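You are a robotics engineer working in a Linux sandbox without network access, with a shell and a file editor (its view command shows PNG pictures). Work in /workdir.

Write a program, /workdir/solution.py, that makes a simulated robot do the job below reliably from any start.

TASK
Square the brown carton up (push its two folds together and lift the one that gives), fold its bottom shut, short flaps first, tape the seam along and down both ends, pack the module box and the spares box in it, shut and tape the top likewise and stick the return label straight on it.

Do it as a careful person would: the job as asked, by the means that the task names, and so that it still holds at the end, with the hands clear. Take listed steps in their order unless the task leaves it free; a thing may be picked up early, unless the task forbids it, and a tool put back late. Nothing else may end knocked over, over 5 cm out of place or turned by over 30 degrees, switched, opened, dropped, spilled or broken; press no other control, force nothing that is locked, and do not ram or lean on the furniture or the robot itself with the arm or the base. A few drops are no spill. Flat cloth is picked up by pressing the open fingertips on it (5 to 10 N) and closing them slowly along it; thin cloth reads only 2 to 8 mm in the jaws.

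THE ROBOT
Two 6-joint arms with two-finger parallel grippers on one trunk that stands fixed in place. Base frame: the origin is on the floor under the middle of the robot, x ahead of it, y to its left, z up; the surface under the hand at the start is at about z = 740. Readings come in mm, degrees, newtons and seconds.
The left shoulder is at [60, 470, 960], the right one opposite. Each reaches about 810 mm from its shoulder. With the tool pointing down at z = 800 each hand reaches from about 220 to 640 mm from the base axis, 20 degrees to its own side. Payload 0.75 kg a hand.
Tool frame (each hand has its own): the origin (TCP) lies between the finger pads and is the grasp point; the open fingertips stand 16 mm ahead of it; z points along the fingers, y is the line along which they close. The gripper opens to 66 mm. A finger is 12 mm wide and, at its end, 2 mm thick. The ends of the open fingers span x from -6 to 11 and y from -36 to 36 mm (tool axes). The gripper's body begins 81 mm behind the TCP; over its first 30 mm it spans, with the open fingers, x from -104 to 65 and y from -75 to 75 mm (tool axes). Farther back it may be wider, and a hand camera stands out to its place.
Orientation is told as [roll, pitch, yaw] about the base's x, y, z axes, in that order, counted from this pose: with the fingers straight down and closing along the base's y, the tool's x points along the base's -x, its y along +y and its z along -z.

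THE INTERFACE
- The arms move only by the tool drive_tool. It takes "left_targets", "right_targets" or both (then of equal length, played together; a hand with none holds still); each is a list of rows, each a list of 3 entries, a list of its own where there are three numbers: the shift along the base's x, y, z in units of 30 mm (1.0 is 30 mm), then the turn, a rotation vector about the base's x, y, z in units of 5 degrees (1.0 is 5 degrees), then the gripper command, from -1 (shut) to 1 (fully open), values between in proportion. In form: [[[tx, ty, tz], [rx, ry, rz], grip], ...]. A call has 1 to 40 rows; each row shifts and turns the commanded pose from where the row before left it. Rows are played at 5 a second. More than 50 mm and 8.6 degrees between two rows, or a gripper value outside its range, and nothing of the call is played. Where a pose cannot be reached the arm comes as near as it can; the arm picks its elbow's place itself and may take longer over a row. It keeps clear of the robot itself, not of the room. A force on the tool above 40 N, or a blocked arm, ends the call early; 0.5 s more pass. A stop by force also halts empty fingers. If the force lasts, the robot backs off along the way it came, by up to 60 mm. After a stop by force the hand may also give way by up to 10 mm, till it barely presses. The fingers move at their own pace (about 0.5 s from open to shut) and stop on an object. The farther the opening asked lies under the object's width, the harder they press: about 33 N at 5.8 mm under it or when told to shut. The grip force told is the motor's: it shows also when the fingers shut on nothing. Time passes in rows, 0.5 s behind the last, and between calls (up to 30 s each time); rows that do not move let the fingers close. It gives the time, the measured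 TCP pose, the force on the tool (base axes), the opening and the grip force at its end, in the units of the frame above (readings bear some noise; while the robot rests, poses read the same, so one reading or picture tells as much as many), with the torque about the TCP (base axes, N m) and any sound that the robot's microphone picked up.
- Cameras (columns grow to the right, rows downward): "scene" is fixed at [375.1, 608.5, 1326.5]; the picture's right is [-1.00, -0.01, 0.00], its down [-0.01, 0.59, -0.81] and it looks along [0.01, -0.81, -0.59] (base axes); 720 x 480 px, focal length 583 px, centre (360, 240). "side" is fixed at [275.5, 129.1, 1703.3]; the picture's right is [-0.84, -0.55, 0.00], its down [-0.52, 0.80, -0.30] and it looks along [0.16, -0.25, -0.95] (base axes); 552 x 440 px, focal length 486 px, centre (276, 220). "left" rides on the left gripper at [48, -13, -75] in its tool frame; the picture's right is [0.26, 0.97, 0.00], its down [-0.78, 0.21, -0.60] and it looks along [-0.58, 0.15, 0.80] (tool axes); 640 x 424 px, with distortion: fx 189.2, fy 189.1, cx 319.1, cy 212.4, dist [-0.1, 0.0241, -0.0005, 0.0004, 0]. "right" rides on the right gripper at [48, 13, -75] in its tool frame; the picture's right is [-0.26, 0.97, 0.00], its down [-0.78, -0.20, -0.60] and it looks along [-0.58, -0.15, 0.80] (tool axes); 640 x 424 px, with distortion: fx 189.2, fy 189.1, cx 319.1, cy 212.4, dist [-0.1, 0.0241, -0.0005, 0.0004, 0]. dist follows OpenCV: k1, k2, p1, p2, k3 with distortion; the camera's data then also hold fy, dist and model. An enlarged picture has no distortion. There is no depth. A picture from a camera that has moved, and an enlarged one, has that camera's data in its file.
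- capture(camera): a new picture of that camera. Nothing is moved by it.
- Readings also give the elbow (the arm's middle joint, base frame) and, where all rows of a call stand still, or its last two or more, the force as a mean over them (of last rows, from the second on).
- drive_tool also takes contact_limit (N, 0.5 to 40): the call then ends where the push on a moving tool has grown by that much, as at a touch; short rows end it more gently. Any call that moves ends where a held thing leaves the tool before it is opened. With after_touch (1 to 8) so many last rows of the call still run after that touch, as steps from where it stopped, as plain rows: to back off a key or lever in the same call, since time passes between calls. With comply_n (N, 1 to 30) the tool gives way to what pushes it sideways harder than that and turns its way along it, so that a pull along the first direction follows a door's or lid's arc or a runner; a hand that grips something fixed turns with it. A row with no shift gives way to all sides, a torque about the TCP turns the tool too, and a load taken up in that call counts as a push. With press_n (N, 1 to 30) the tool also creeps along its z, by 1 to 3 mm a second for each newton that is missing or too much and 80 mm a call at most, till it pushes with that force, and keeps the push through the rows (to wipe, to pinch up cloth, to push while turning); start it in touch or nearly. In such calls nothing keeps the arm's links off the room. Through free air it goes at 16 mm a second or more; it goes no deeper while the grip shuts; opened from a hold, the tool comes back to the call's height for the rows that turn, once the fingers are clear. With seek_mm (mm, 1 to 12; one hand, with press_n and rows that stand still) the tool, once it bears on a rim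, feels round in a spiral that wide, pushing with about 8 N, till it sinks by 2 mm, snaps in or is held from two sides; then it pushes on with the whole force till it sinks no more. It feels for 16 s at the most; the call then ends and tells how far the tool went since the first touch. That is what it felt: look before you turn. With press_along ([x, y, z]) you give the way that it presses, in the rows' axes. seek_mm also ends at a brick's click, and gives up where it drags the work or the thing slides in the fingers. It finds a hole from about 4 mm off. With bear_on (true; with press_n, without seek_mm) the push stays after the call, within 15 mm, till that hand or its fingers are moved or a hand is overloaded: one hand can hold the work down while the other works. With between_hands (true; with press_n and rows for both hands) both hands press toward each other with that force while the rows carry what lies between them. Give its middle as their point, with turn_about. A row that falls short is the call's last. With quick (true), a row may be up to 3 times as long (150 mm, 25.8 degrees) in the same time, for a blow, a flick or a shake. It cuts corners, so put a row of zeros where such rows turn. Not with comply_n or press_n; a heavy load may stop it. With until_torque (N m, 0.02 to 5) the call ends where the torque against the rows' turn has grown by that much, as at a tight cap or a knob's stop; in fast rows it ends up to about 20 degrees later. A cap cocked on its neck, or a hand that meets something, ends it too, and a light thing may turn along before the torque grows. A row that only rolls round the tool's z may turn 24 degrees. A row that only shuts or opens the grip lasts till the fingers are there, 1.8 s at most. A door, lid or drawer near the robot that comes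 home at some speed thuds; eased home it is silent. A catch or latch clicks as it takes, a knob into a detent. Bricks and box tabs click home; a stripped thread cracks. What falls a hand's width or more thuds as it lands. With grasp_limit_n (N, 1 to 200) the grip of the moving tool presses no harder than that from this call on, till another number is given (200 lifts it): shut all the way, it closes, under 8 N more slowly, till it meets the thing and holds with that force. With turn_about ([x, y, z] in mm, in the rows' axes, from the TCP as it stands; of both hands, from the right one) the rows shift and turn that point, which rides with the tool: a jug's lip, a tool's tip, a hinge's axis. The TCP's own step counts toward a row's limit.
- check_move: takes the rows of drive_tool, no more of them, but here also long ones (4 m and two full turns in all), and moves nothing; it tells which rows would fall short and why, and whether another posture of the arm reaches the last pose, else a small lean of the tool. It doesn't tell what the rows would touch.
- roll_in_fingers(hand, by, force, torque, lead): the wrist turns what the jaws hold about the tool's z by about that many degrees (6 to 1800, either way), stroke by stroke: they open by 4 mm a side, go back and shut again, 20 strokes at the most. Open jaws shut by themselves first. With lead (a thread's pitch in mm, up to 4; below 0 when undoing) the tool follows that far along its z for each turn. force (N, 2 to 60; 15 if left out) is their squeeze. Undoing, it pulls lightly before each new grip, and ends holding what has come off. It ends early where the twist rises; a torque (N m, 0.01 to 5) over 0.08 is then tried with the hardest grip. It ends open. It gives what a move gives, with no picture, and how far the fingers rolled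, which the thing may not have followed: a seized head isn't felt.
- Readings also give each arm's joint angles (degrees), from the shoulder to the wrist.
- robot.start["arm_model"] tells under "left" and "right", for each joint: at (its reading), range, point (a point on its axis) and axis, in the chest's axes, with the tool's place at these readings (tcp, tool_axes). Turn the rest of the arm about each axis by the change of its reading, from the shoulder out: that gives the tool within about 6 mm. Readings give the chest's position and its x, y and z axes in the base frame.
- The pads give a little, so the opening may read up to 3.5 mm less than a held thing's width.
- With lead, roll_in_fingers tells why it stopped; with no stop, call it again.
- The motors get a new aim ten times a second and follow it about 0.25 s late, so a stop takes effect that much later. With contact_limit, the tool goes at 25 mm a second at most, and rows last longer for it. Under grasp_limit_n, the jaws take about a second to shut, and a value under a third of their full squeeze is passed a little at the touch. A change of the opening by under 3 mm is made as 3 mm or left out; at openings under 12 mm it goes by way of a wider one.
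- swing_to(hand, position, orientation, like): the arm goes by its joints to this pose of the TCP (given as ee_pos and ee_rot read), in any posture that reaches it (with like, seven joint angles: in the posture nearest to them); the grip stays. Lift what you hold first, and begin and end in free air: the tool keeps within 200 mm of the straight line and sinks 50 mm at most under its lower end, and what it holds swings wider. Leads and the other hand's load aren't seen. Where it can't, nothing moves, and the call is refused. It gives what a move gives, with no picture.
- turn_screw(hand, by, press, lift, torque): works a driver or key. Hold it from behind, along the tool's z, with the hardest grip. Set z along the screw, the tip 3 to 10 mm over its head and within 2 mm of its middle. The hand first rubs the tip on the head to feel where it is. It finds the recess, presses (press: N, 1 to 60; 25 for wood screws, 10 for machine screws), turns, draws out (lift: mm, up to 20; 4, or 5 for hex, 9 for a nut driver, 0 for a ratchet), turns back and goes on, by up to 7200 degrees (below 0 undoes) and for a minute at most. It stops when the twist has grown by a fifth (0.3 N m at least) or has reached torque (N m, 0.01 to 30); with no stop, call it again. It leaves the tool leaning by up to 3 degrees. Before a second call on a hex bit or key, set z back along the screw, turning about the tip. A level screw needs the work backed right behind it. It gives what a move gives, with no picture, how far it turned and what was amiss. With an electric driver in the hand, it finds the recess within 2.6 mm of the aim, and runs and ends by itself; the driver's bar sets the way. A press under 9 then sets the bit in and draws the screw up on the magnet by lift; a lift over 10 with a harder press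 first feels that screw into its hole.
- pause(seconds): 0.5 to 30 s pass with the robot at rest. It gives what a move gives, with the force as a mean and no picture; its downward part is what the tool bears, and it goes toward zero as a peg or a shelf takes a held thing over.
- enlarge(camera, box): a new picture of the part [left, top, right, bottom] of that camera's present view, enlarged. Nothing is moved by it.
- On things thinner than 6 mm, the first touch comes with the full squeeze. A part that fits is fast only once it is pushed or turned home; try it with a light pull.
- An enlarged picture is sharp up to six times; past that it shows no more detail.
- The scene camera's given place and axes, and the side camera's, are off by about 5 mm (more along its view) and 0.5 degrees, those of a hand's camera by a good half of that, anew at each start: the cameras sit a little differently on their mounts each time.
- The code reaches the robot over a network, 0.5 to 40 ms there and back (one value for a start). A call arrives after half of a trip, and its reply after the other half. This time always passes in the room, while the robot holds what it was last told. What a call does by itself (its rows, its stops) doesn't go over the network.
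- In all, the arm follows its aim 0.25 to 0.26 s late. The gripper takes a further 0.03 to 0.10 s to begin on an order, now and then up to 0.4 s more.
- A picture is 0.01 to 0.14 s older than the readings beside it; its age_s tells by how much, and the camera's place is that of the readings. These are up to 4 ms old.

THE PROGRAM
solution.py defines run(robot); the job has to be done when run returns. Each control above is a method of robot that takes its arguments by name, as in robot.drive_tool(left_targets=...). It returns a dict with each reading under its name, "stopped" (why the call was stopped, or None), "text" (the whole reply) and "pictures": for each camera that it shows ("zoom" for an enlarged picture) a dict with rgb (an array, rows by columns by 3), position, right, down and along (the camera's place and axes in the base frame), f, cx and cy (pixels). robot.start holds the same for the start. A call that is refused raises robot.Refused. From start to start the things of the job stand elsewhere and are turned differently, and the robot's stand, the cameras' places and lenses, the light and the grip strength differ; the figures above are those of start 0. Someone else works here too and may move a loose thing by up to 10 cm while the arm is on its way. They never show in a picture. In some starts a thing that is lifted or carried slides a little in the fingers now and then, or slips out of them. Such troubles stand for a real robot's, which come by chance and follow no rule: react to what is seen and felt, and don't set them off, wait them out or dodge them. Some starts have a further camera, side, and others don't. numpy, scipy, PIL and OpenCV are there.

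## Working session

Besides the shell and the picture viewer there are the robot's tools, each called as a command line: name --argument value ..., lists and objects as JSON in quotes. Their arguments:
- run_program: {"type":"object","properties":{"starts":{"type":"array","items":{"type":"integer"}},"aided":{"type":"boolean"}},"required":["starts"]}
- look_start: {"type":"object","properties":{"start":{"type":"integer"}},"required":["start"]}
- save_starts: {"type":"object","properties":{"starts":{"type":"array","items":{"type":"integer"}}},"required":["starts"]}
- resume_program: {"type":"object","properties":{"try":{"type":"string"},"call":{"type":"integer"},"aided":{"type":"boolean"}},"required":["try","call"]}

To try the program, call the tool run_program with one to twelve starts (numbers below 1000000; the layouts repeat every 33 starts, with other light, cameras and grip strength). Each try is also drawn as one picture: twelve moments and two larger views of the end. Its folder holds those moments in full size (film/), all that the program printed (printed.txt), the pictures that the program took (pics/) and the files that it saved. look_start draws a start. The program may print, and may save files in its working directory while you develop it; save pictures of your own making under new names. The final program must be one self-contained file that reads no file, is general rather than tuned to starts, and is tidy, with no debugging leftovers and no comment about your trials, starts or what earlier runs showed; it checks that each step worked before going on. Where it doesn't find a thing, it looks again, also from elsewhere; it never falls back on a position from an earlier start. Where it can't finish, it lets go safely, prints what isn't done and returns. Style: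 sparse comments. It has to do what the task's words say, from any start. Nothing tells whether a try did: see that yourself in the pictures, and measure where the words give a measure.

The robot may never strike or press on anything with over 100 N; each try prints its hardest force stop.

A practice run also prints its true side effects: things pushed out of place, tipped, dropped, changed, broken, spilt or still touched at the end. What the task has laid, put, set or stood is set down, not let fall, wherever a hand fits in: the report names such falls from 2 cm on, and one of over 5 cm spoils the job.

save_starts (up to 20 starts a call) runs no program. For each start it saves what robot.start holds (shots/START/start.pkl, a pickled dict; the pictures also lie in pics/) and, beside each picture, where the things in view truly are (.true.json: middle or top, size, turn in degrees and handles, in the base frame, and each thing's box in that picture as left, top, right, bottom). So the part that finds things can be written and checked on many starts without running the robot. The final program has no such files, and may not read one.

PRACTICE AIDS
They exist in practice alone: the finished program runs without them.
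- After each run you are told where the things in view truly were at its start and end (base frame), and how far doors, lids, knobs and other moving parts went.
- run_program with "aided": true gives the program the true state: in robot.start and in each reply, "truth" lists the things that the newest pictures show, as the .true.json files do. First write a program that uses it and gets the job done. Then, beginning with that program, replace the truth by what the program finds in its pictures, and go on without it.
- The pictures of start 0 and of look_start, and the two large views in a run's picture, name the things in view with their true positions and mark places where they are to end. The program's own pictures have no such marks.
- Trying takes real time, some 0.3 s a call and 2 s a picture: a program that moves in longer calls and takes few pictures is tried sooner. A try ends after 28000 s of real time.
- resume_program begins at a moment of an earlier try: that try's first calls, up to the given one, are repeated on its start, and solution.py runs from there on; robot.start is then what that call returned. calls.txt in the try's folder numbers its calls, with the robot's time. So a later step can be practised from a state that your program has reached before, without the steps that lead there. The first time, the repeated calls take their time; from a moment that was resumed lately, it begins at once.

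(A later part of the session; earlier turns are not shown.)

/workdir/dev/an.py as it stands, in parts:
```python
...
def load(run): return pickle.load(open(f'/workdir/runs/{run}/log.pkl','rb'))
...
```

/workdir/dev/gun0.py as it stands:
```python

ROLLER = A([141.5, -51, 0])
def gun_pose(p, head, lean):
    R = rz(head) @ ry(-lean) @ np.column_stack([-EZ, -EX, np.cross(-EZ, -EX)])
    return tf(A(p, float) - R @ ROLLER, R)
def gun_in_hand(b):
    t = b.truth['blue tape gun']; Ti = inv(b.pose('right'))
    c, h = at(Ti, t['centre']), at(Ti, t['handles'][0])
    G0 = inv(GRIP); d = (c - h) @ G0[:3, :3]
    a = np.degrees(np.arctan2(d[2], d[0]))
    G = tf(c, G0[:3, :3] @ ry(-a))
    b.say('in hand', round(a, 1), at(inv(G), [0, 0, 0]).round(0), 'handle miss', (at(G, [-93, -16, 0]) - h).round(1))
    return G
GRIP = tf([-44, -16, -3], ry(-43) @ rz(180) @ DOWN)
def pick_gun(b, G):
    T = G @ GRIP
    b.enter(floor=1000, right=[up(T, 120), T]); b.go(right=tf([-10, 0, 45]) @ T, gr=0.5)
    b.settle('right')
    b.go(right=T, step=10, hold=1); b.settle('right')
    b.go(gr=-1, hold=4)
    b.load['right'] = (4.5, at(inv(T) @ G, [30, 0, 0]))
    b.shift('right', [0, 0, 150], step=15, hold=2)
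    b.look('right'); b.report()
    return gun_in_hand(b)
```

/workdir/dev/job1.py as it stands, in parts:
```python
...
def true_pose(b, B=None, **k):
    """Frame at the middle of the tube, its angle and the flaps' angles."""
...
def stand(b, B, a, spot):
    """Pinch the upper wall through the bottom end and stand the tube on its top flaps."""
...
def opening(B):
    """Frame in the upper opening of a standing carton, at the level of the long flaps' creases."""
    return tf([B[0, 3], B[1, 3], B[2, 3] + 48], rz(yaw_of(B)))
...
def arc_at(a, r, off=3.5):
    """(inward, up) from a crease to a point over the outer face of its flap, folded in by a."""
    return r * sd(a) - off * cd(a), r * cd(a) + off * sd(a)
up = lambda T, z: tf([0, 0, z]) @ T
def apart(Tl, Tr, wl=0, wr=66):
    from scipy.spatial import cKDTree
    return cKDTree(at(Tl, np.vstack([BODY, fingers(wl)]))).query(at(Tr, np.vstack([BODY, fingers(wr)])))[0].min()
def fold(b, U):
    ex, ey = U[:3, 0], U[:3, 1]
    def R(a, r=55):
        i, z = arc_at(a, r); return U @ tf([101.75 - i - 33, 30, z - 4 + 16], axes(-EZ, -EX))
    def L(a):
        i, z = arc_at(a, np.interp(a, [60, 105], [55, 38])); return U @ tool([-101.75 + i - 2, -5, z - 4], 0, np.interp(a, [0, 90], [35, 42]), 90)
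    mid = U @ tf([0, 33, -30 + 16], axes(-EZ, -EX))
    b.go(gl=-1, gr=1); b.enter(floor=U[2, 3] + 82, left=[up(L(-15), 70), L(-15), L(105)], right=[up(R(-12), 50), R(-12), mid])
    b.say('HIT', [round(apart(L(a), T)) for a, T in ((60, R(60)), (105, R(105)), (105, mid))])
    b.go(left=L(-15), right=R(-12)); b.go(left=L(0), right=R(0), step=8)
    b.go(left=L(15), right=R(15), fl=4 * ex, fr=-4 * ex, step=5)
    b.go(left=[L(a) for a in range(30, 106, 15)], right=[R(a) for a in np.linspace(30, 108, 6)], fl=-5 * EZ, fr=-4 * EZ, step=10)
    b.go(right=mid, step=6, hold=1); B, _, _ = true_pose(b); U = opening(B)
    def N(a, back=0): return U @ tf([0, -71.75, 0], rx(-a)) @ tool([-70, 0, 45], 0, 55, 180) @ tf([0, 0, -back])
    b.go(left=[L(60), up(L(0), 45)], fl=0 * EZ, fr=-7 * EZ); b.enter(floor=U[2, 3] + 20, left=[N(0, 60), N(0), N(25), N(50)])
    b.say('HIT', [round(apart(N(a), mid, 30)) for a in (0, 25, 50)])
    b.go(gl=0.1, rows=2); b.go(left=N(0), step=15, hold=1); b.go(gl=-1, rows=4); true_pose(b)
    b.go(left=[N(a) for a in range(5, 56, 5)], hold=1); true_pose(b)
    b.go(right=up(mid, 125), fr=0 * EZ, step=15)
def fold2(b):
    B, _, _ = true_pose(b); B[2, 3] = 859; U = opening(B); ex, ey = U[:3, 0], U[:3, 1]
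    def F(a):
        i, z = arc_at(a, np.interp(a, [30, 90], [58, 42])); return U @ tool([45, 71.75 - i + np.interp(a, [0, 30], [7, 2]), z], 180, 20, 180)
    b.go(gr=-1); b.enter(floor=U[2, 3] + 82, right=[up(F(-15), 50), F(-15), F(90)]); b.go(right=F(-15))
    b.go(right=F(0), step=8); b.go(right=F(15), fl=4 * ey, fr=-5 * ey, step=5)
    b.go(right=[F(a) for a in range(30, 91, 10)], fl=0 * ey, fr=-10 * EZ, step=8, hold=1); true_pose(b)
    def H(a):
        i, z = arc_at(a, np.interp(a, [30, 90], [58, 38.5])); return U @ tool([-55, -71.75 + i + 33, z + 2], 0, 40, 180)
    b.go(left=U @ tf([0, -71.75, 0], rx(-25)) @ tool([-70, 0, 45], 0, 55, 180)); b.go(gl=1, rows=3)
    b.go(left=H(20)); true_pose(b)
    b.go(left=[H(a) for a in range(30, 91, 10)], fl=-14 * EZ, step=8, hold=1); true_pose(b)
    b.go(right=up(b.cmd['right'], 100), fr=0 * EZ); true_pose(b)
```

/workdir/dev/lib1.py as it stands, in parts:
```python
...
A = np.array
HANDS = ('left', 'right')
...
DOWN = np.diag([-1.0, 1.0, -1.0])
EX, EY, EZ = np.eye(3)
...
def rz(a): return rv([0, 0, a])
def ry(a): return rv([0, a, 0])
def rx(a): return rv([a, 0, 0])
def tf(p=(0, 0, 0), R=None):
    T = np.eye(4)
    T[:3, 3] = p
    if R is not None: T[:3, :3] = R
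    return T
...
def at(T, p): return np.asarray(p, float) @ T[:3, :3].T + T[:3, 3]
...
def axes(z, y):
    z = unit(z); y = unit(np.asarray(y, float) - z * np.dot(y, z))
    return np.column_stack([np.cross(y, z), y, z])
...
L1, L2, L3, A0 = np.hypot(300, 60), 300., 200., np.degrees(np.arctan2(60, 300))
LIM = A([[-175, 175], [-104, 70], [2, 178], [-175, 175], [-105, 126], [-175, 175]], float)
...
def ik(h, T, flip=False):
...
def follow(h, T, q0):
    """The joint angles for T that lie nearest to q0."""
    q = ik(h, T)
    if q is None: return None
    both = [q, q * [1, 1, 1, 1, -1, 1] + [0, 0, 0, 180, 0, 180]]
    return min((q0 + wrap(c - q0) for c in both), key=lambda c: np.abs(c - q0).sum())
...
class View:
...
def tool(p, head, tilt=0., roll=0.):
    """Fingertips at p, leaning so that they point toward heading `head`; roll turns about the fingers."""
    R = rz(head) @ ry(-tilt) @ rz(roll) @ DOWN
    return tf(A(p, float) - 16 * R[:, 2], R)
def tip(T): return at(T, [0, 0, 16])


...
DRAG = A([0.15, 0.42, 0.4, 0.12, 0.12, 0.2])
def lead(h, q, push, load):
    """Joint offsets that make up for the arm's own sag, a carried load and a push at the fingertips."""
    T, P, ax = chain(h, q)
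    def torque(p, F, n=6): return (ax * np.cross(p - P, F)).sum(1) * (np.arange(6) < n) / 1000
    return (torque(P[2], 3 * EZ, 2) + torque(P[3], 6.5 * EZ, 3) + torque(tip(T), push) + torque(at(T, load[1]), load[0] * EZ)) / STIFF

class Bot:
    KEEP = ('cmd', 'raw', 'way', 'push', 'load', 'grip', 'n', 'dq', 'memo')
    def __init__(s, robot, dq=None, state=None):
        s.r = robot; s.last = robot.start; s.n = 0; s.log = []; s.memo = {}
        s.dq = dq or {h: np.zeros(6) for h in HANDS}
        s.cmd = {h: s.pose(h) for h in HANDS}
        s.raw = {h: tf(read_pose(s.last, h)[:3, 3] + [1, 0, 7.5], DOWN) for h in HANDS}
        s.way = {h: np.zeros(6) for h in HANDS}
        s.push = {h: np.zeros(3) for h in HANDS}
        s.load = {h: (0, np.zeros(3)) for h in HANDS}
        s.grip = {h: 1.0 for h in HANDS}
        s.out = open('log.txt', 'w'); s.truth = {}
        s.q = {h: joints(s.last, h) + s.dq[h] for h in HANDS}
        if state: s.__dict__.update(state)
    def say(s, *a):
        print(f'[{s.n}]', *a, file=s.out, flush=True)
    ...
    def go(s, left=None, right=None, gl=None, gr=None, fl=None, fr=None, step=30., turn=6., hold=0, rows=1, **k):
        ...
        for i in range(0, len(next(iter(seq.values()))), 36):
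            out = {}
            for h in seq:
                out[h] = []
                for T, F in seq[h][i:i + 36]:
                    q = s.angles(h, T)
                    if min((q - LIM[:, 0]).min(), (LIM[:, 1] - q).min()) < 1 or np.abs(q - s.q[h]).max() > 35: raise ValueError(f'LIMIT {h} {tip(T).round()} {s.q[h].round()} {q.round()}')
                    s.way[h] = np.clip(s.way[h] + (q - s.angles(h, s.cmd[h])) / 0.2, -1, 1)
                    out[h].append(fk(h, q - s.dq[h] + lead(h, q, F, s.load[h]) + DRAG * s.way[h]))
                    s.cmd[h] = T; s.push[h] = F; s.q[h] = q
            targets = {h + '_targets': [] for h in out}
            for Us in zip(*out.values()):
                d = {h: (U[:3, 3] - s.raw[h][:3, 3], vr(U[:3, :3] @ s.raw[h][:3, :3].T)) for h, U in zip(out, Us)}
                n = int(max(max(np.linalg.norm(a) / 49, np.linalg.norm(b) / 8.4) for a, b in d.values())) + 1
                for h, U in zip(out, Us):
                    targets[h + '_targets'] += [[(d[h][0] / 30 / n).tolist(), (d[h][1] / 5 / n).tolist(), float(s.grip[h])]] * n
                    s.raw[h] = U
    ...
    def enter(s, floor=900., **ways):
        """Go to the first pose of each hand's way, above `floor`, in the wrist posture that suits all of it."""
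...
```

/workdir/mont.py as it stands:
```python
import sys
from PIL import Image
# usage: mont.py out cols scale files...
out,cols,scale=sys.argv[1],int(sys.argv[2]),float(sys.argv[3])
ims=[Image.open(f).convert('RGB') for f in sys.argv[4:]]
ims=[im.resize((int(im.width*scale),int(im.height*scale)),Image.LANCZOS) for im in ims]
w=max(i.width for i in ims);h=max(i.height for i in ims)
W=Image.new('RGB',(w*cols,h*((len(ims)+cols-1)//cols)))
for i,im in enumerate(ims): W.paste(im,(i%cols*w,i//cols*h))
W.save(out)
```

View /tmp/m.png

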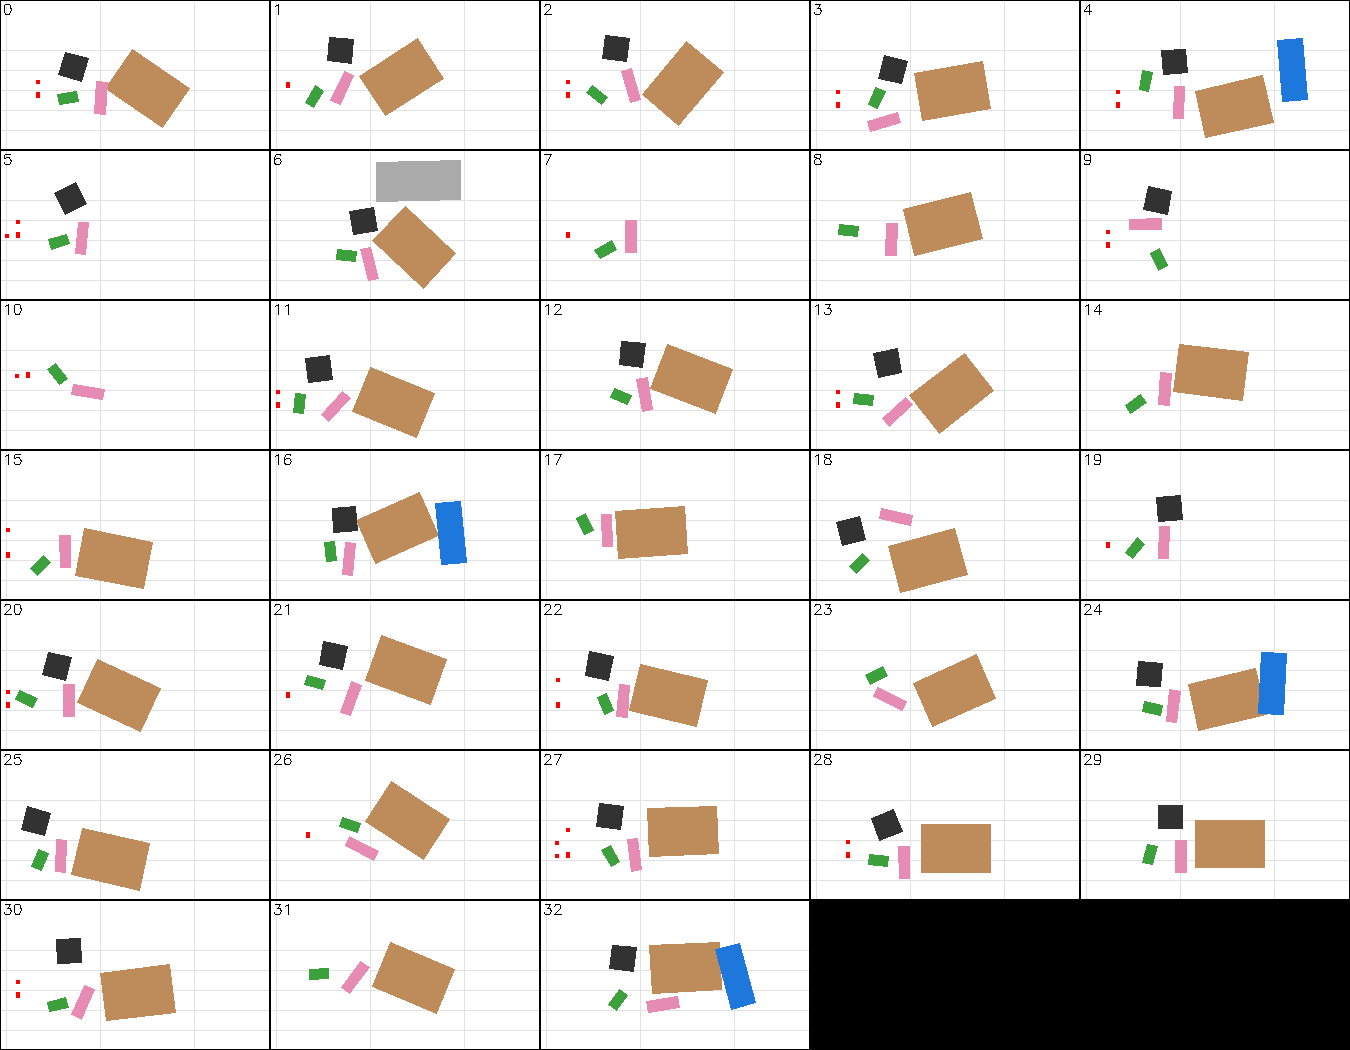

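```bash
cd /workdir/dev; cat t_g.py; echo ----; cat t_f.py; echo ----; cat t_c.py; echo ----; cat dry.py; echo ----; cat an_gun.py; echo ---; cat job0.py; echo; cat lay.py; cat see.sh; cat resume.py
```

```text
def main(b):
    B, _, _ = true_pose(b); U = opening(B); ex = U[:3, 0]; H = b.memo['H']
    T = lambda X, z, lean: U @ gun_pose([X, 0, z], 180, lean) @ inv(H)
    def see(X):
        b.snap('s', 'side', centre=at(U, [X, 0, 20]), size=90)
        b.say('roller', at(inv(U) @ b.pose('right') @ H, ROLLER).round(1), b.last['right_moment'])
    for X, z, l in ((20, 14, 10), (15, 20, 20), (10, 20, 30), (5, 20, 40), (0, 20, 50), (0, 20, 60), (0, 25, 70), (0, 50, 70)):
        b.go(right=T(X, z, l), step=5, hold=1); see(30)
----
def main(b):
    b.enter(right=[tool([359, -270, 800], 0, 0, 0)], floor=780)
    b.go(right=tool([359, -270, 752], 0, 0, 0), step=8, gr=-1); b.go(fr=-20 * EZ, rows=3)
    for x, roll, g in ((359, 180, -1), (285, 180, -1), (359, 180, 0), (359, 90, -1), (285, 90, -1)):
        P = lambda y, z: tool([x, y, z], -90, 35, roll)
        b.enter(floor=780, left=[P(-70, 800), P(-70, 750), P(-110, 750)]); b.go(gl=g, rows=3)
        for z, f in ((765, 0), (751, 10)):
            b.go(left=P(-110, 765)); b.go(left=P(-110, z), step=5); b.go(fl=-f * EZ, rows=3, hold=1)
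            b.say('--', x, roll, g, f)
            b.go(left=P(-70, z), step=8, hold=2)
            b.go(left=P(-70, 790), fl=0 * EZ)
    b.look('side'); b.report()
----
def main(b):
    B, a, f = true_pose(b); U = opening(B); ey = U[:3, 1]
    def R(z, x=62): return U @ tool([x, 0, z], 180, 0, 180)
    b.go(left=up(b.cmd['left'], 80), right=up(b.cmd['right'], 80), gl=-1, gr=-1)
    b.go(left=tf([0, 120, 0]) @ b.cmd['left'])
    b.enter(floor=U[2, 3] + 82, right=[R(90), R(-40)]); b.go(right=R(-15), step=12); true_pose(b)
    b.call('pause', seconds=20); b.go(right=R(50)); true_pose(b)
    for z in (-25, -35, -45, -55):
        b.go(right=R(z, 68), step=8, hold=1); true_pose(b)
    b.go(right=R(50)); true_pose(b)
    b.call('pause', seconds=20); true_pose(b)
----
# usage: dry.py run call : dry run of solution.py from that moment (reach and joint limits only)
import sys,pickle,os,traceback
os.makedirs('/tmp/dry',exist_ok=True); os.chdir('/tmp/dry')
g={}; exec(open('/workdir/solution.py').read(),g); globals().update(g)
if sys.argv[1].isdigit():
    start=pickle.load(open(f'/workdir/shots/{sys.argv[1]}/start.pkl','rb')); truth={}
    import glob
    for f in glob.glob(f'/workdir/shots/{sys.argv[1]}/pics/*.true.json'): truth.update({t['name']:t for t in json.load(open(f))['things']})
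else:
    L=[e for e in pickle.load(open(f'/workdir/runs/{sys.argv[1]}/log.pkl','rb')) if e['n']<=int(sys.argv[2])]
    start=dict(L[-1]['r']); truth={}
    for e in L: truth.update({t['name']:t for t in e['r'].get('truth',[])})
    start['pictures']=pickle.load(open(f"/workdir/shots/{sys.argv[1].split('start')[1]}/start.pkl",'rb'))['pictures']
class R: pass
r=R(); r.start=start
def call(s,name,**k):
    s.n+=1; o=dict(s.last); o['stopped']=None; o['truth']=list(truth.values())
    for h in HANDS:
        q=np.delete(A(k['like']),2) if k.get('hand')==h and 'like' in k else s.q[h]-s.dq[h]; T=fk(h,q)
        o[h+'_ee_pos']=T[:3,3]; o[h+'_ee_rot']=Rot.from_matrix(T[:3,:3]@DOWN).as_euler('xyz',degrees=True); o[h+'_joint angles']=np.insert(q,2,0)
        o[h+'_gripper_width']=33*(1+s.grip[h])
    o['pictures']={'x':start['pictures']['scene']}
    s.last=o; return o
Bot.call=call; Bot.save=lambda s:None
n=[0]
def say(s,*a):
    if str(a[0]) in('LIMIT','swing','HIT','BRANCH','hop') and n[0]<25: n[0]+=1; print(f'[{s.n}]',*a)
Bot.say=say
try: g['run'](r); print('dry ok')
except Exception as e: print(''.join(traceback.format_exc().splitlines(True)[3:]))
----
exec(open('lib1.py').read()); exec(open('geo.py').read()); up = lambda T, z: tf([0, 0, z]) @ T; exec(open('gun0.py').read())
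import sys
def score(poses):
    best = -99
    for flip in (False, True):
        Q = [ik('right', T, flip) for T in poses]
        if any(q is None for q in Q): return -99, 0
        Q = A(Q)
        m = min((Q - LIM[:, 0]).min(), (LIM[:, 1] - Q).min(), (Q[:, 2].min() - A0 - 10), np.abs(Q[:, 4]).min() - 5, 75 - np.abs(np.diff(Q, axis=0)).max())
        if m > best: best, f = m, flip
    return best, (f if best > -99 else 0)
for l0, l1 in ((35, -55),):
  way = [(130, -55, l0), (116, -20, l0), (112, 10, l0 * .8), (60, 14, l0 * .4), (0, 14, 0), (-60, 14, -20), (-112, 10, -40), (-116, -20, l1), (-116, -55, l1), (-130, -55, l1)]
  for name, grip in [(f'{p}/{r}', tf([-44, -16, -3], ry(-p) @ rz(r) @ DOWN)) for p, r in ((30, 0), (15, 0), (0, 0), (-15, 0), (10, 180), (30, 180), (35, 180), (40, 180), (50, 180))]:
    for rim in (908, 840):
        res = []
        for head in range(30, 270, 15):
            o = max((score([tf([x, y, rim], rz(head - 180)) @ gun_pose([X, 0, z], 180, l) @ grip for X, z, l in way]) + (x, y)) for x in (350, 390, 430, 470) for y in (-60, -110, -160, -210))
            if o[0] > 0: res.append(f'{head}:{o[0]:.0f}{"f" if o[1] else ""}({o[2]},{o[3]})')
        print(l0, name, rim, *res)
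---

def see(b, C=None, tag='a'):
    b.snap(tag, 'side', centre=at(b.memo['C'] if C is None else C, [30, 0, 60]), size=260)
def true_lying(b):
    """Frame on the bench under the front wall, from whichever walls are in view."""
    see(b); t = b.now
    a = [t[n]['now'] for n in ('brown carton left wall', 'brown carton right wall') if n in t][0]
    w = t['brown carton back wall']; ey = -A(w['axis']); ey[2] = 0
    ey = unit(ey); ex = np.cross(ey, EZ)
    p = A(w['centre']) - 140 * cd(a) * ex
    if 'brown carton' in t: p = A(t['brown carton']['centre'])
    C = tf([p[0], p[1], TABLE], np.column_stack([ex, ey, EZ])); b.memo['C'] = C
    return C, a
def yaw_of(C): return np.degrees(np.arctan2(C[1, 0], C[0, 0]))
def drag(b, C, G):
    L = lambda C, z: tool(at(C, [-30, 0, z]), yaw_of(C) + 20, 30, 0)
    R = lambda C, z: tool(at(C, [170, 0, z]), yaw_of(C) + 170, 15, 0)
    b.go(left=L(C, 120), right=R(C, 120), gl=-1, gr=-1)
    b.go(left=L(C, 22), right=R(C, 25)); b.go(left=L(C, 9), right=R(C, 12), step=6)
    b.go(fl=-7 * EZ, fr=-7 * EZ, rows=2)
    way = [blend(C, G, s) for s in np.linspace(0, 1, 6)[1:]]
    b.go(left=[L(c, 9) for c in way], right=[R(c, 12) for c in way], step=12, hold=1)
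    b.go(left=L(G, 100), right=R(G, 100), fl=0 * EZ, fr=0 * EZ)
corner = lambda a: A([100 + 140 * cd(a), 3.5 + 140 * sd(a)])
def pop(b, C):
    ex = C[:3, 0]; y = yaw_of(C)
    L = lambda x, z, t=30: tool(at(C, [x, 0, z]), y, t, 90)
    R = lambda x, z, t=35: tool(at(C, [x, 0, z]), y + 180, t, -90)
    b.go(left=L(-125, 100), right=R(265, 100), gl=-1, gr=-1)
    b.go(left=L(-108, 20), right=R(255, 25)); b.settle('left', 'right')
    b.go(left=L(-108, 0), right=R(250, 8.5), step=4, hold=1)
    b.go(fl=-8 * EZ, rows=3, hold=1)
    b.go(right=R(242, 8.5), step=4, hold=1); b.settle('right', tol=0.7)
    b.go(right=R(236, 8.5), step=4, hold=1)
    b.go(fl=6 * ex - 8 * EZ, fr=-6 * ex, rows=5, hold=1)
    b.go(right=R(233, 26), step=4, hold=1)
    for f in (12, 16, 20, 23, 26, 29, 32):
        b.go(fl=f * .7 * ex - 8 * EZ, fr=-f * ex, rows=3, hold=2)
        C, a = true_lying(b)
        if a > 5: break
    def notch(a, up):
        p = corner(a) + 2 * A([cd(a / 2), sd(a / 2)])
        return R(p[0], p[1] + up, 35 + min(a, 40) * 15 / 40)
    def toward(a, f):
        d = unit(corner(a) - [-100, 3.5]); return -f * (d[0] * ex + d[1] * EZ)
    b.go(right=[notch(a, 6) for a in (15, 20)], fr=toward(20, 8), fl=5 * ex - 8 * EZ, step=8)
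    b.go(right=[notch(a, 3) for a in range(25, 71, 5)], fr=toward(60, 3), fl=2 * ex - 6 * EZ, step=10, hold=1); see(b)
    b.go(right=[tf(0.3 * (70 - a) * ex) @ notch(a, 0) for a in range(65, 19, -5)], fr=0 * EZ, fl=-6 * EZ, step=12)
    b.shift('right', 25 * ex, gr=1)
def square(b):
    C, a0 = true_lying(b); ex = C[:3, 0]; y = yaw_of(C)
    L = lambda x, z, t=30: tool(at(C, [x, 0, z]), y, t, 90)
    def vee(a, s, out=0):
        t = np.interp(a, [50, 90], [52, 35])
        u = max(a, 90 - t)
        p = corner(a) - s * A([cd(u), sd(u)]) + (3.5 + out) * A([sd(u), -cd(u)]) + 33 * A([-cd(t), sd(t)])
        return tool(at(C, [p[0], 0, p[1]]), y + 180, t, -90)
    b.go(right=[vee(a0, -10, 12), vee(a0, 22, 10)], step=10)
    xl = at(inv(C), tip(b.cmd['left']))[0]
    b.go(right=[vee(a, 22) for a in np.linspace(a0, 60, 8)], step=12)
    b.go(right=[vee(a, 24) for a in np.linspace(65, 90, 6)], left=[L(xl, 0, t) for t in np.linspace(30, 43, 6)], step=10, hold=1)
    C, a = true_lying(b)
    b.go(right=vee(90, 35), step=5); b.go(fr=-14 * EZ, rows=4, hold=1); see(b)
    b.go(left=[L(-115, 8, 43), L(-125, 20, 40), L(-170, 110, 40)], fl=0 * EZ)
def wedge(b):
    C, a = true_lying(b); ex = C[:3, 0]; y = yaw_of(C)
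    b.shift('right', 140 * cd(a) * -ex, step=3, hold=1); C, a = true_lying(b)
    def F(a, z=45):
        r = np.interp(a, [80, 120], [52, 40])
        return tool(at(C, [-101.75 + r * sd(a) - 5 * cd(a), -44 - r * cd(a) - 5 * sd(a), z]), y + np.interp(a, [0, 120], [20, 50]), 62, 0)
    b.swing('left', tf([0, 50, 40]) @ F(-10), True); b.go(left=F(-10)); b.settle('left')
    for lo, hi in ((0, 60), (70, 90), (100, 125)):
        b.go(left=[F(a) for a in np.linspace(lo, hi, 5)], step=10, hold=1); see(b)

import json,glob,numpy as np,cv2
def lay(s):
    t={}
    for f in glob.glob(f'/workdir/shots/{s}/pics/*.true.json'): t.update({x['name']:x for x in json.load(open(f))['things']})
    return t
if __name__=='__main__':
    ims=[]
    for s in range(33):
        t=lay(s); im=np.full((150,270,3),255,np.uint8)
        P=lambda p:np.c_[(500-np.array(p)[:,1])*.2,(850-np.array(p)[:,0])*.2].astype(np.int32)
        def rect(c,yaw,x0,x1,y0,y1,col):
            a=np.radians(yaw);R=np.array([[np.cos(a),-np.sin(a)],[np.sin(a),np.cos(a)]])
            cv2.fillPoly(im,[P(np.array([[x0,y0],[x1,y0],[x1,y1],[x0,y1]])@R.T+c[:2])],col)
        for x in (200,300,400,500,600): cv2.line(im,(0,int((850-x)*.2)),(270,int((850-x)*.2)),(225,225,225))
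        for y in (0,-470,470): cv2.line(im,(int((500-y)*.2),0),(int((500-y)*.2),150),(225,225,225))
        for n,x in t.items():
            if n=='brown carton': rect(x['centre'],x['yaw'],-103,243,-119,119,(90,140,190))
            elif 'carton' not in n and 'size' in x and 'label'!=n[-5:]:
                col={'module box':(180,140,230),'spares box':(60,160,60),'label feeder':(50,50,50),'blue tape gun':(220,120,30),'leaflet':(170,170,170)}.get(n,(0,0,255))
                rect(x['centre'],x['yaw'],-x['size'][0]/2,x['size'][0]/2,-x['size'][1]/2,x['size'][1]/2,col)
        cv2.putText(im,str(s),(2,14),0,.5,(0,0,0)); cv2.rectangle(im,(0,0),(269,149),(0,0,0)); ims.append(im)
    ims+=[ims[0]*0]*2
    cv2.imwrite('/tmp/m.png',np.vstack([np.hstack(ims[i:i+5]) for i in range(0,35,5)]))
#!/bin/bash
# usage: see.sh [cols] [scale] [glob] : log + montage of the newest run
d=$(ls -d /workdir/runs/* | tail -1); echo $d; cut -c1-260 $d/log.txt | tail -${TAIL:-60}
ls $d/${3:-[0-9]*_*.png} >/dev/null 2>&1 && python3 /workdir/mont.py /tmp/m.png ${1:-3} ${2:-0.7} $d/${3:-[0-9]*_*.png}
# usage: resume.py run call  -> writes state.py
import sys,pickle,base64,numpy as np
run,n=sys.argv[1],int(sys.argv[2])
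L=pickle.load(open(f'/workdir/runs/{run}/log.pkl','rb'))
e=[e for e in L if e['n']<=n][-1]; st=dict(e['state']); st['n']=n
start=int(run.split('start')[1])
d=pickle.load(open(f'/workdir/shots/{start}/start.pkl','rb'))
fx={c:{k:(v if k!='rgb' else v.shape) for k,v in p.items()} for c,p in d['pictures'].items()}
open('/workdir/dev/state.py','w').write(f"\nimport base64\nSTATE = pickle.loads(base64.b64decode({base64.b64encode(pickle.dumps(st))!r}))\nSTATE['fixed'] = {{c: View({{**p, 'rgb': np.zeros(p['rgb'], np.uint8)}}) for c, p in pickle.loads(base64.b64decode({base64.b64encode(pickle.dumps(fx))!r})).items()}}\n")
```

```bash
cd /workdir; ls runs | tail -5; ls runs/062*/ runs/060*/ | head -60; python3 mont.py /tmp/m.png 2 1 start0/pics/000_scene.png start0/pics/000_side.png start0/pics/000_left.png start0/pics/000_right.png
```

```text
058_start28
059_start28
060_start28
061_start28
062_start28
runs/060_start28/:
135_a.png
137_s.png
138_s.png
140_s.png
141_s.png
143_s.png
144_s.png
calls.txt
film
film.png
log.pkl
log.txt
pics
printed.txt
solution.py

runs/062_start28/:
145_a.png
147_s.png
149_s.png
151_s.png
153_s.png
155_s.png
157_s.png
159_s.png
161_s.png
calls.txt
film
film.png
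log.pkl
log.txt
pics
printed.txt
solution.py
```

View /tmp/m.png

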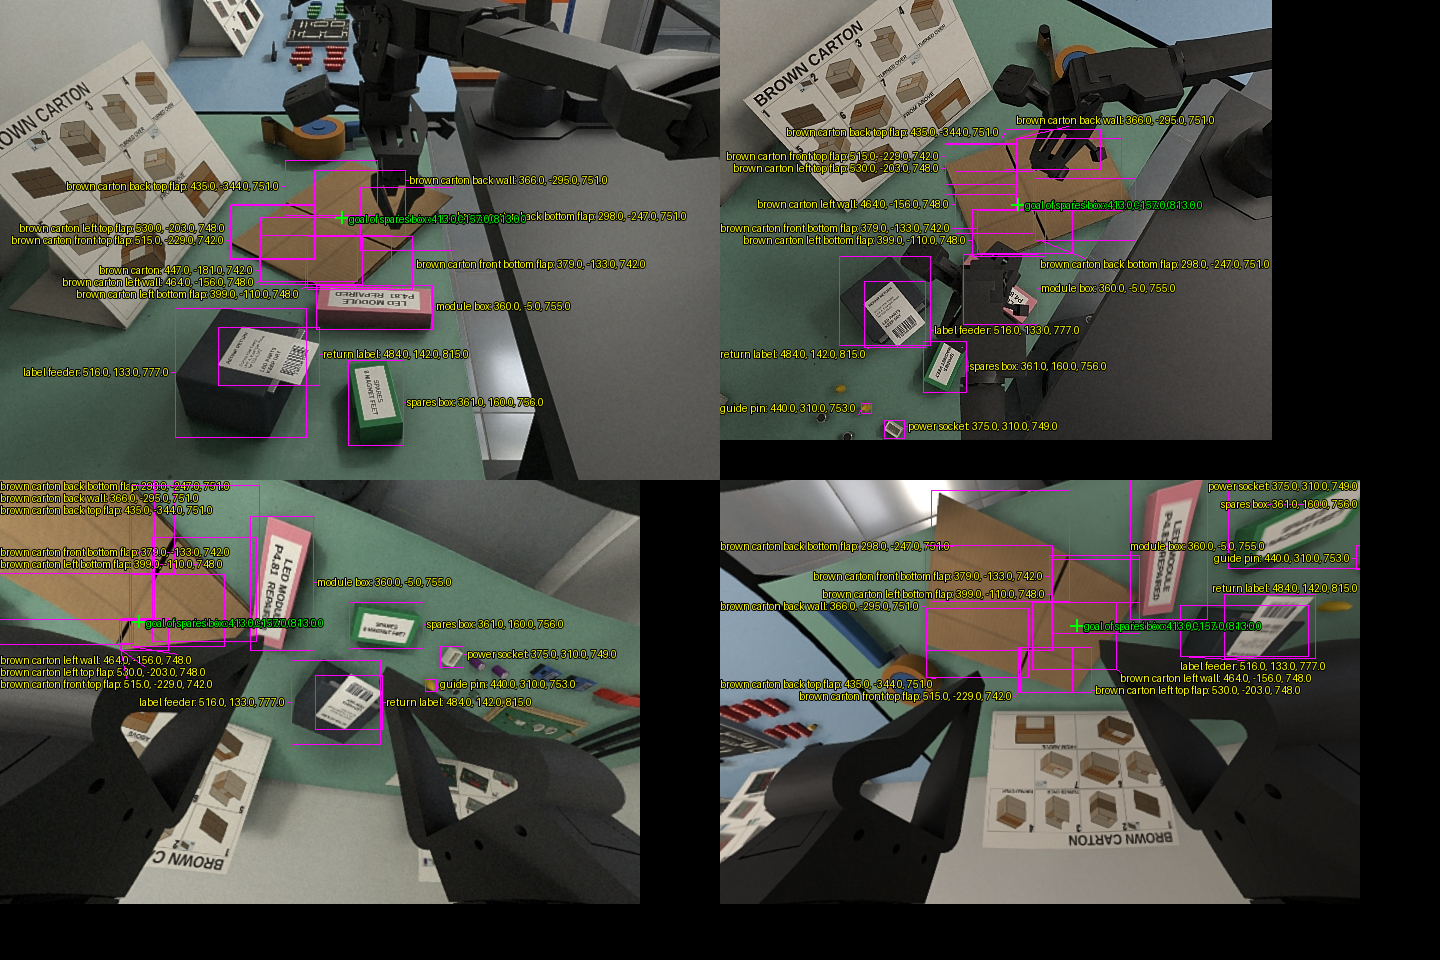

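```bash
cd /workdir/dev; cat > an_st.py <<'E'
exec(open('lib1.py').read()); exec(open('geo.py').read()); exec(open('job1.py').read()); exec(open('gun0.py').read())
def score(h, poses):
    best = -99
    for flip in (False, True):
        q = ik(h, poses[0], flip)
        if q is None: return -99
        Q = [q]
        for T in poses[1:]:
            q = follow(h, T, q)
            if q is None: return -99
            Q.append(q)
        Q = A(Q)
        best = max(best, min((Q - LIM[:, 0]).min(), (LIM[:, 1] - Q).min(), (Q[:, 2].min() - A0 - 10), np.abs(Q[:, 4]).min() - 5, 80 - np.abs(np.diff(Q, axis=0)).max()))
    return best
def R(a, r=55):
    i, z = arc_at(a, r); return tf([101.75 - i - 33, 30, z - 4 + 16], axes(-EZ, -EX))
def L(a):
    i, z = arc_at(a, np.interp(a, [60, 105], [55, 38])); return tool([-101.75 + i - 2, -5, z - 4], 0, np.interp(a, [0, 90], [35, 42]), 90)
mid = tf([0, 33, -30 + 16], axes(-EZ, -EX))
def N(a, back=0): return tf([0, -71.75, 0], rx(-a)) @ tool([-70, 0, 45], 0, 55, 180) @ tf([0, 0, -back])
def F(a):
    i, z = arc_at(a, np.interp(a, [30, 90], [58, 42])); return tool([45, 71.75 - i + np.interp(a, [0, 30], [7, 2]), z], 180, 20, 180)
def H(a):
    i, z = arc_at(a, np.interp(a, [30, 90], [58, 38.5])); return tool([-55, -71.75 + i + 33, z + 2], 0, 40, 180)
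G = tf([-44, -16, -3], ry(-47) @ rz(180) @ DOWN)
l0, l1 = 35, -55
gun = [gun_pose([X, 0, z], 180, l) @ G for X, z, l in [(130, -50, l0), (116, -20, l0), (112, 14, l0 * .8), (60, 14, l0 * .4), (0, 14, 0), (-60, 14, -20), (-112, 10, -40), (-116, -20, l1), (-116, -50, l1), (-130, -50, l1)]]
PH = dict(L=('left', [up(L(-15), 50), L(-15), L(45), L(105)]), R=('right', [up(R(-12), 50), R(-12), R(50), mid, up(mid, 125)]), N=('left', [N(0, 60), N(0), N(25), N(55), N(25), H(20), H(90)]),
          F=('right', [up(F(-15), 40), F(-15), F(45), F(90)]), G=('right', gun))
if __name__ == '__main__':
  for rim in (907, 840):
    print('rim', rim, list(PH))
    for psi in (-35, -45, -55, -65):
        for x in (360, 400, 440):
            print(psi, x, *[f'|{y}:' + ' '.join(f'{max(-9, score(h, [tf([x, y, rim], rz(psi)) @ T for T in P])):3.0f}' for h, P in PH.values()) for y in (-80, -120, -160, -200)])
E
python3 an_st.py
```

```text
rim 907 ['L', 'R', 'N', 'F', 'G']
-35 360 |-80: 23  14  -9  -9  35 |-120: 22  29  -9  -9  33 |-160: 23  33  -7  -9  30 |-200: 13  36  -9  19  27
-35 400 |-80: 21  -9   1  -9  25 |-120: 25  10   8  -9  26 |-160: 27  26  10  -9  26 |-200: -1  31  -9  -9  26
-35 440 |-80: 28  -9   8  -9  -9 |-120: 32  -9  12  -9  -9 |-160: 23  -9   5  -9  -9 |-200: -9  18  -9  -9  -9
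-45 360 |-80: 20  20  -9  -9  19 |-120: 25  31   4  -9  30 |-160: 30  35   8  14  36 |-200: 25  37   9  25  31
-45 400 |-80: 19  -9  -9  -9  20 |-120: 24  20   1  -9  31 |-160: 30  30   6  -9  35 |-200: 20  33  -1  -9  31
-45 440 |-80: 19  -9  -5  -9  20 |-120: 24  -9  -0  -9  31 |-160: 27  11   5  -9  31 |-200:  6  25  -9  -9  30
-55 360 |-80: 12  21   1  -9  -9 |-120: 17  32  -7  10   8 |-160: 22  36  -9  26  26 |-200: 28  39  -2  30  35
-55 400 |-80: 13  -9  -9  -9  -9 |-120: 18  23  -9  -9   9 |-160: 23  32  -9  -9  26 |-200: 25  35  -9  15  35
-55 440 |-80: 15  -9  -9  -9  -9 |-120: 20  -9  -9  -9   6 |-160: 26  21  -9  -9  25 |-200: 16  29  -9  -9  34
-65 360 |-80: 11  22  -9   9  -9 |-120: 14  32  -8  26  -9 |-160: 19  36  -8  35  -9 |-200: 25  39  -9  36  22
-65 400 |-80: 14  -9  -1  -9  -9 |-120: 17  24  -9  -9  -9 |-160: 22  32  -9  16  -9 |-200: 26  36  -9  27  21
-65 440 |-80: 18  -9   2  -9  -9 |-120: 21  -9   4  -9  -9 |-160: 26  22  -2  -9  -9 |-200: 17  31  -9  -9  20
rim 840 ['L', 'R', 'N', 'F', 'G']
-35 360 |-80: 25  27  -9  -9  28 |-120: 26  33  -9  -9  22 |-160: 23  38  -9  21  16 |-200: 15  43  -9  30  11
-35 400 |-80: 22  12  -9  -9  22 |-120: 24  28  -9  -9  23 |-160: 21  33  -6  -9  19 |-200: 12  38  -9  12  16
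-35 440 |-80: 21  -9  -9  -9   6 |-120: 22   4  -7  -9   9 |-160: 18  23  12  -9  10 |-200:  0  32  -9  -9   9
-45 360 |-80: 14  27  -9  -9  15 |-120: 18  33  -9  16  25 |-160: 23  38  -9  28  27 |-200: 20  43   8  33  18
-45 400 |-80: 12  22  -9  -9  16 |-120: 17  28  -9  -9  26 |-160: 22  33  -9   4  25 |-200: 17  38   5  22  19
-45 440 |-80: 11  -9  -4  -9  16 |-120: 17  17  -9  -9  26 |-160: 22  28  -3  -9  25 |-200: 13  32   2  -9  20
-55 360 |-80:  4  28  -7  12  -9 |-120:  9  33   6  28  10 |-160: 14  38   1  33  21 |-200: 20  43  -5  37  27
-55 400 |-80:  4  22   8  -9  -9 |-120:  9  28   6  -1  10 |-160: 15  33   2  21  21 |-200: 20  38  -9  29  27
-55 440 |-80:  6  -9  -4  -9  -9 |-120: 11  22   2  -9   9 |-160: 17  28  -9  -9  21 |-200: 16  32  -9   3  27
-65 360 |-80:  1  28  -9  27  -9 |-120:  5  34  -9  33  -9 |-160: 10  39  -6  37   3 |-200: 16  43  -9  41  18
-65 400 |-80:  5  22  -9  -1  -9 |-120:  8  29  -9  21  -9 |-160: 13  34  -9  29  -2 |-200: 19  38  -5  33  17
-65 440 |-80: 10  -9  -5  -9  -9 |-120: 13  22  -5  -9  -9 |-160: 17  28  -3   7  -9 |-200: 16  32  -9  21  16
```

```bash
cd /workdir/dev; cat > an_st2.py <<'E'
__name__='x'; exec(open('an_st.py').read())
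ST = [(x, y, psi, rim) for x, y, psi in ((360, -160, -45), (400, -160, -45), (430, -190, -48), (400,-120,-45)) for rim in (907, 840)]
def row(name, h, P):
    r = [max(-9, score(h, [tf([x, y, rim], rz(psi)) @ T for T in P])) for x, y, psi, rim in ST]
    if np.mean(r) > 8: print(name, *[f'{v:3.0f}' for v in r])
for s in (-1, 1):
    for tilt in (25, 35, 45, 80):
        for roll in (0, 180):
            N = lambda a, back=0: tf([0, s * 71.75, 0], rx(s * a)) @ tool([-75, 0, 45], 0, tilt, roll) @ tf([0, 0, -back])
            H = lambda a: tool([-55, s * (71.75 - arc_at(a, 45)[0] - 33), arc_at(a, 45)[1]], 0, 38, roll)
            row(f'N {s} {tilt} {roll}', 'left', [N(0, 60), N(0), N(20), N(40), N(55), N(25), H(20), H(90)])
for s in (-1, 1):
    for head in (90, 120, 150, 180):
        for tilt in (10, 25, 40):
            for roll in (0, 90, 180, -90):
                F = lambda a: tool([45, s * (71.75 - arc_at(a, 50)[0]), arc_at(a, 50)[1]], head, tilt, roll)
                if s < 0 and tilt == 25 or s > 0 and roll in (0, 180): row(f'F {s} {head} {tilt} {roll}', 'right', [up(F(-15), 40), F(-15), F(45), F(90)])
for Y in (30, -30, 5):
    for c in (1, -1):
        R = lambda a: tf([101.75 - arc_at(a, 55)[0] - 33, Y, arc_at(a, 55)[1] + 12], axes(-EZ, -c * EX))
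        row(f'R {Y} {c}', 'right', [up(R(-12), 50), R(-12), R(50), R(108), up(R(108), 125)])
E
python3 an_st2.py
```

```text
N 1 35 0  16  11  14   9  -9  -9  25  19
N 1 45 0  24  17  23  16  16  10  20  11
N 1 45 180  24  17  22  16  12  10  20  11
F -1 90 25 0  30  16  32  19  32  20  33  21
F -1 90 25 90  30  16  32  19  32  20  33  21
F -1 90 25 180   5   7  11  14  14  18   3   5
F -1 90 25 -90  30  16  32  19  32  20  33  21
F -1 120 25 0  40  28  43  32  44  34  42  32
F -1 120 25 90  25  20  22  21  19  21  29  22
F -1 120 25 180  40  28  43  32  44  34  42  32
F -1 120 25 -90  40  28  43  32  44  34  42  32
F -1 150 25 0  53  45  51  47  49  45  50  44
F -1 150 25 90  21  23  21  23  21  23  21  23
F -1 150 25 180  53  45  51  47  49  45  50  44
F -1 150 25 -90  53  45  51  47  49  45  50  44
F -1 180 25 0  39  45  36  39  35  38  37  36
F -1 180 25 90  19  24  20  24  21  26  16  20
F -1 180 25 180  39  45  36  39  35  38  37  36
F -1 180 25 -90  39  45  36  39  35  38  37  36
F 1 90 10 0  43  41  29  35  26  33  13  29
F 1 90 25 0  32  20  34  23  35  24  36  25
F 1 120 10 0  40  40  25  33  22  32   6  27
F 1 120 10 180  32  33  25  33  22  32   6  27
F 1 120 25 0  41  31  44  35  42  37  38  36
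F 1 120 25 180  41  31  42  35  42  37  37  36
F 1 120 40 0  33  26  36  30  38  32  34  27
F 1 120 40 180  33  26  36  30  38  32  34  27
F 1 150 10 0  34  37  15  29   9  27  -9  16
F 1 150 10 180  34  37  15  29   9  27  -9  16
F 1 150 25 0  42  39  29  32  25  30  16  27
F 1 150 25 180  42  39  29  32  25  30  16  27
F 1 150 40 0  43  39  36  32  34  30  31  28
F 1 150 40 180  43  39  36  32  34  30  31  28
R 30 1  34  40  30  35  28  34  20  30
R -30 1  39  48  37  45  37  44  34  40
R 5 1  37  44  33  39  33  38  29  34
```

```bash
cd /workdir/dev; python3 - <<'E'
import re
s=open('lib1.py').read()
s=s.replace("def lead(h, q, push, load):","def lead(h, q, push, load, point=(0, 0, 16)):").replace("torque(tip(T), push)","torque(at(T, point), push)")
s=s.replace("'n', 'dq', 'memo')","'n', 'dq', 'memo', 'point')").replace("        s.grip = {h: 1.0 for h in HANDS}\n","        s.grip = {h: 1.0 for h in HANDS}\n        s.point = {h: A([0, 0, 16.]) for h in HANDS}\n")
s=s.replace("lead(h, q, F, s.load[h]) + DRAG","lead(h, q, F, s.load[h], s.point[h]) + DRAG")
open('lib1.py','w').write(s)
s=open('job1.py').read()
s=s[:s.index('def fold(b, U)')]
s+='''
def fold(b, U):
    ex, ey = U[:3, 0], U[:3, 1]
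    def R(a, r=55):
        i, z = arc_at(a, r); return U @ tf([101.75 - i - 33, -3, z - 4 + 16], axes(-EZ, -EX))
    def L(a):
        i, z = arc_at(a, np.interp(a, [60, 105], [55, 38])); return U @ tool([-101.75 + i - 2, -38, z - 4], 0, np.interp(a, [0, 90], [35, 42]), 90)
    mid = U @ tf([0, -3, -30 + 16], axes(-EZ, -EX))
    b.go(gl=-1, gr=1); b.enter(floor=U[2, 3] + 82, left=[up(L(-15), 70), L(-15), L(105)], right=[up(R(-12), 50), R(-12), mid])
    b.say('HIT', [round(apart(L(a), T)) for a, T in ((60, R(60)), (105, R(105)), (105, mid))])
    b.go(left=L(-15), right=R(-12)); b.go(left=L(0), right=R(0), step=8)
    b.go(left=L(15), right=R(15), fl=4 * ex, fr=-4 * ex, step=5)
    b.go(left=[L(a) for a in range(30, 106, 15)], right=[R(a) for a in np.linspace(30, 108, 6)], fl=-5 * EZ, fr=-4 * EZ, step=10)
    b.go(right=mid, step=6, hold=1); B, _, _ = true_pose(b); U = opening(B)
    def N(a, back=0): return U @ tf([0, 71.75, 0], rx(a)) @ tool([-72, 0, 45], 0, 45, 180) @ tf([0, 0, -back])
    b.go(left=[L(60), up(L(0), 45)], fl=0 * EZ, fr=-7 * EZ); b.enter(floor=U[2, 3] + 20, left=[up(N(0, 60), 10), N(0), N(25), N(50)])
    b.say('HIT', [round(apart(N(a), mid, 30)) for a in (0, 25, 50)])
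    b.go(gl=0.1, rows=2); b.go(left=N(0), step=15, hold=1); b.go(gl=-1, rows=4); true_pose(b)
    b.go(left=[N(a) for a in range(5, 51, 5)], hold=1); true_pose(b)
    b.go(right=up(mid, 110), fr=0 * EZ, step=15)
def fold2(b):
    z = b.memo['B'][2, 3]; B, _, _ = true_pose(b); B[2, 3] = z; U = opening(B); ex, ey = U[:3, 0], U[:3, 1]
    def F(a):
        i, z = arc_at(a, np.interp(a, [30, 90], [58, 42])); return U @ tool([45, -71.75 + i - np.interp(a, [0, 30], [7, 2]), z], 150, 25, 180)
    b.go(gr=-1); b.enter(floor=U[2, 3] + 82, right=[up(F(-15), 50), F(-15), F(90)]); b.go(right=F(-15))
    b.go(right=F(0), step=8); b.go(right=F(15), fl=-4 * ey, fr=5 * ey, step=5)
    b.go(right=[F(a) for a in range(30, 91, 10)], fl=0 * ey, fr=-10 * EZ, step=8, hold=1); true_pose(b)
    def H(a):
        i, z = arc_at(a, np.interp(a, [30, 90], [58, 38.5])); return U @ tool([-55, 71.75 - i - 33, z + 2], 0, 40, 180)
    b.say('HIT', [round(apart(H(a), F(90), 66, 0)) for a in (20, 50, 90)])
    b.go(left=U @ tf([0, 71.75, 0], rx(25)) @ tool([-72, 0, 45], 0, 45, 180)); b.go(gl=1, rows=3)
    b.go(left=H(20)); true_pose(b)
    b.go(left=[H(a) for a in range(30, 91, 10)], fl=-14 * EZ, step=8, hold=1); true_pose(b)
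    b.go(right=up(b.cmd['right'], 100), fr=0 * EZ); true_pose(b)
'''
open('job1.py','w').write(s)
E
cat > t_a.py <<'E'
def main(b):
    B, a, f = true_pose(b)
    stand(b, B, a, (390, -165, -45))
    B, a, f = true_pose(b)
    fold(b, opening(B)); fold2(b)
E
python3 resume.py 039_start28 32; ./build.sh lib1.py state.py geo.py job1.py gun0.py t_a.py; python3 dry.py 039_start28 32; grep -n "TRUE\| B " ../runs/039_start28/log.txt | tail -4; grep -n "def main" -A8 ../runs/044_start28/solution.py | tail -12
```

```text
[33] swing right 32 [ 97.   6. 131. -72.  82.  47.]
[46] swing left 30 [56. 25. 75. 25. 53. 45.]
[46] swing right 40 [ 36.   4. 102.   0.  75.  37.]
[47] HIT [12, 17, 11]
         ~~~~~~~~^^^
  File "<string>", line 270, in run
  File "<string>", line 519, in main
  File "<string>", line 472, in fold
  File "<string>", line 243, in enter
ValueError: left cannot reach -1.0668475786219602 []

51:[40] TRUE C[ 372 -136  777] y-84 t21 bb=0 bt=0 fb=0 ft=0 lb=0 lt=0 lw=61 rb=0 rt=-0 rw=61
52:[40] B [ 373. -145.  848.] X [ 0.09 -0.93  0.35] Y [ 1.   0.1 -0. ] 61.2 res 0.9
57:[45] TRUE C[ 383 -115  742] y-79 t0 bb=0 bt=0 fb=0 lb=0 lt=0 lw=73 rb=0 rt=-0 rw=73
58:[45] B [ 387. -135.  811.] X [ 0.19 -0.98  0.  ] Y [ 0.98  0.19 -0.  ] 73.2 res 0.6
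436:def main(b):
437-    B, a, f = true_pose(b)
438-    b.go(left=tool([330, 200, 980], -60, 20, 0))
439-    stand(b, B, a, (380, -90, -90))
440-    true_pose(b)
```

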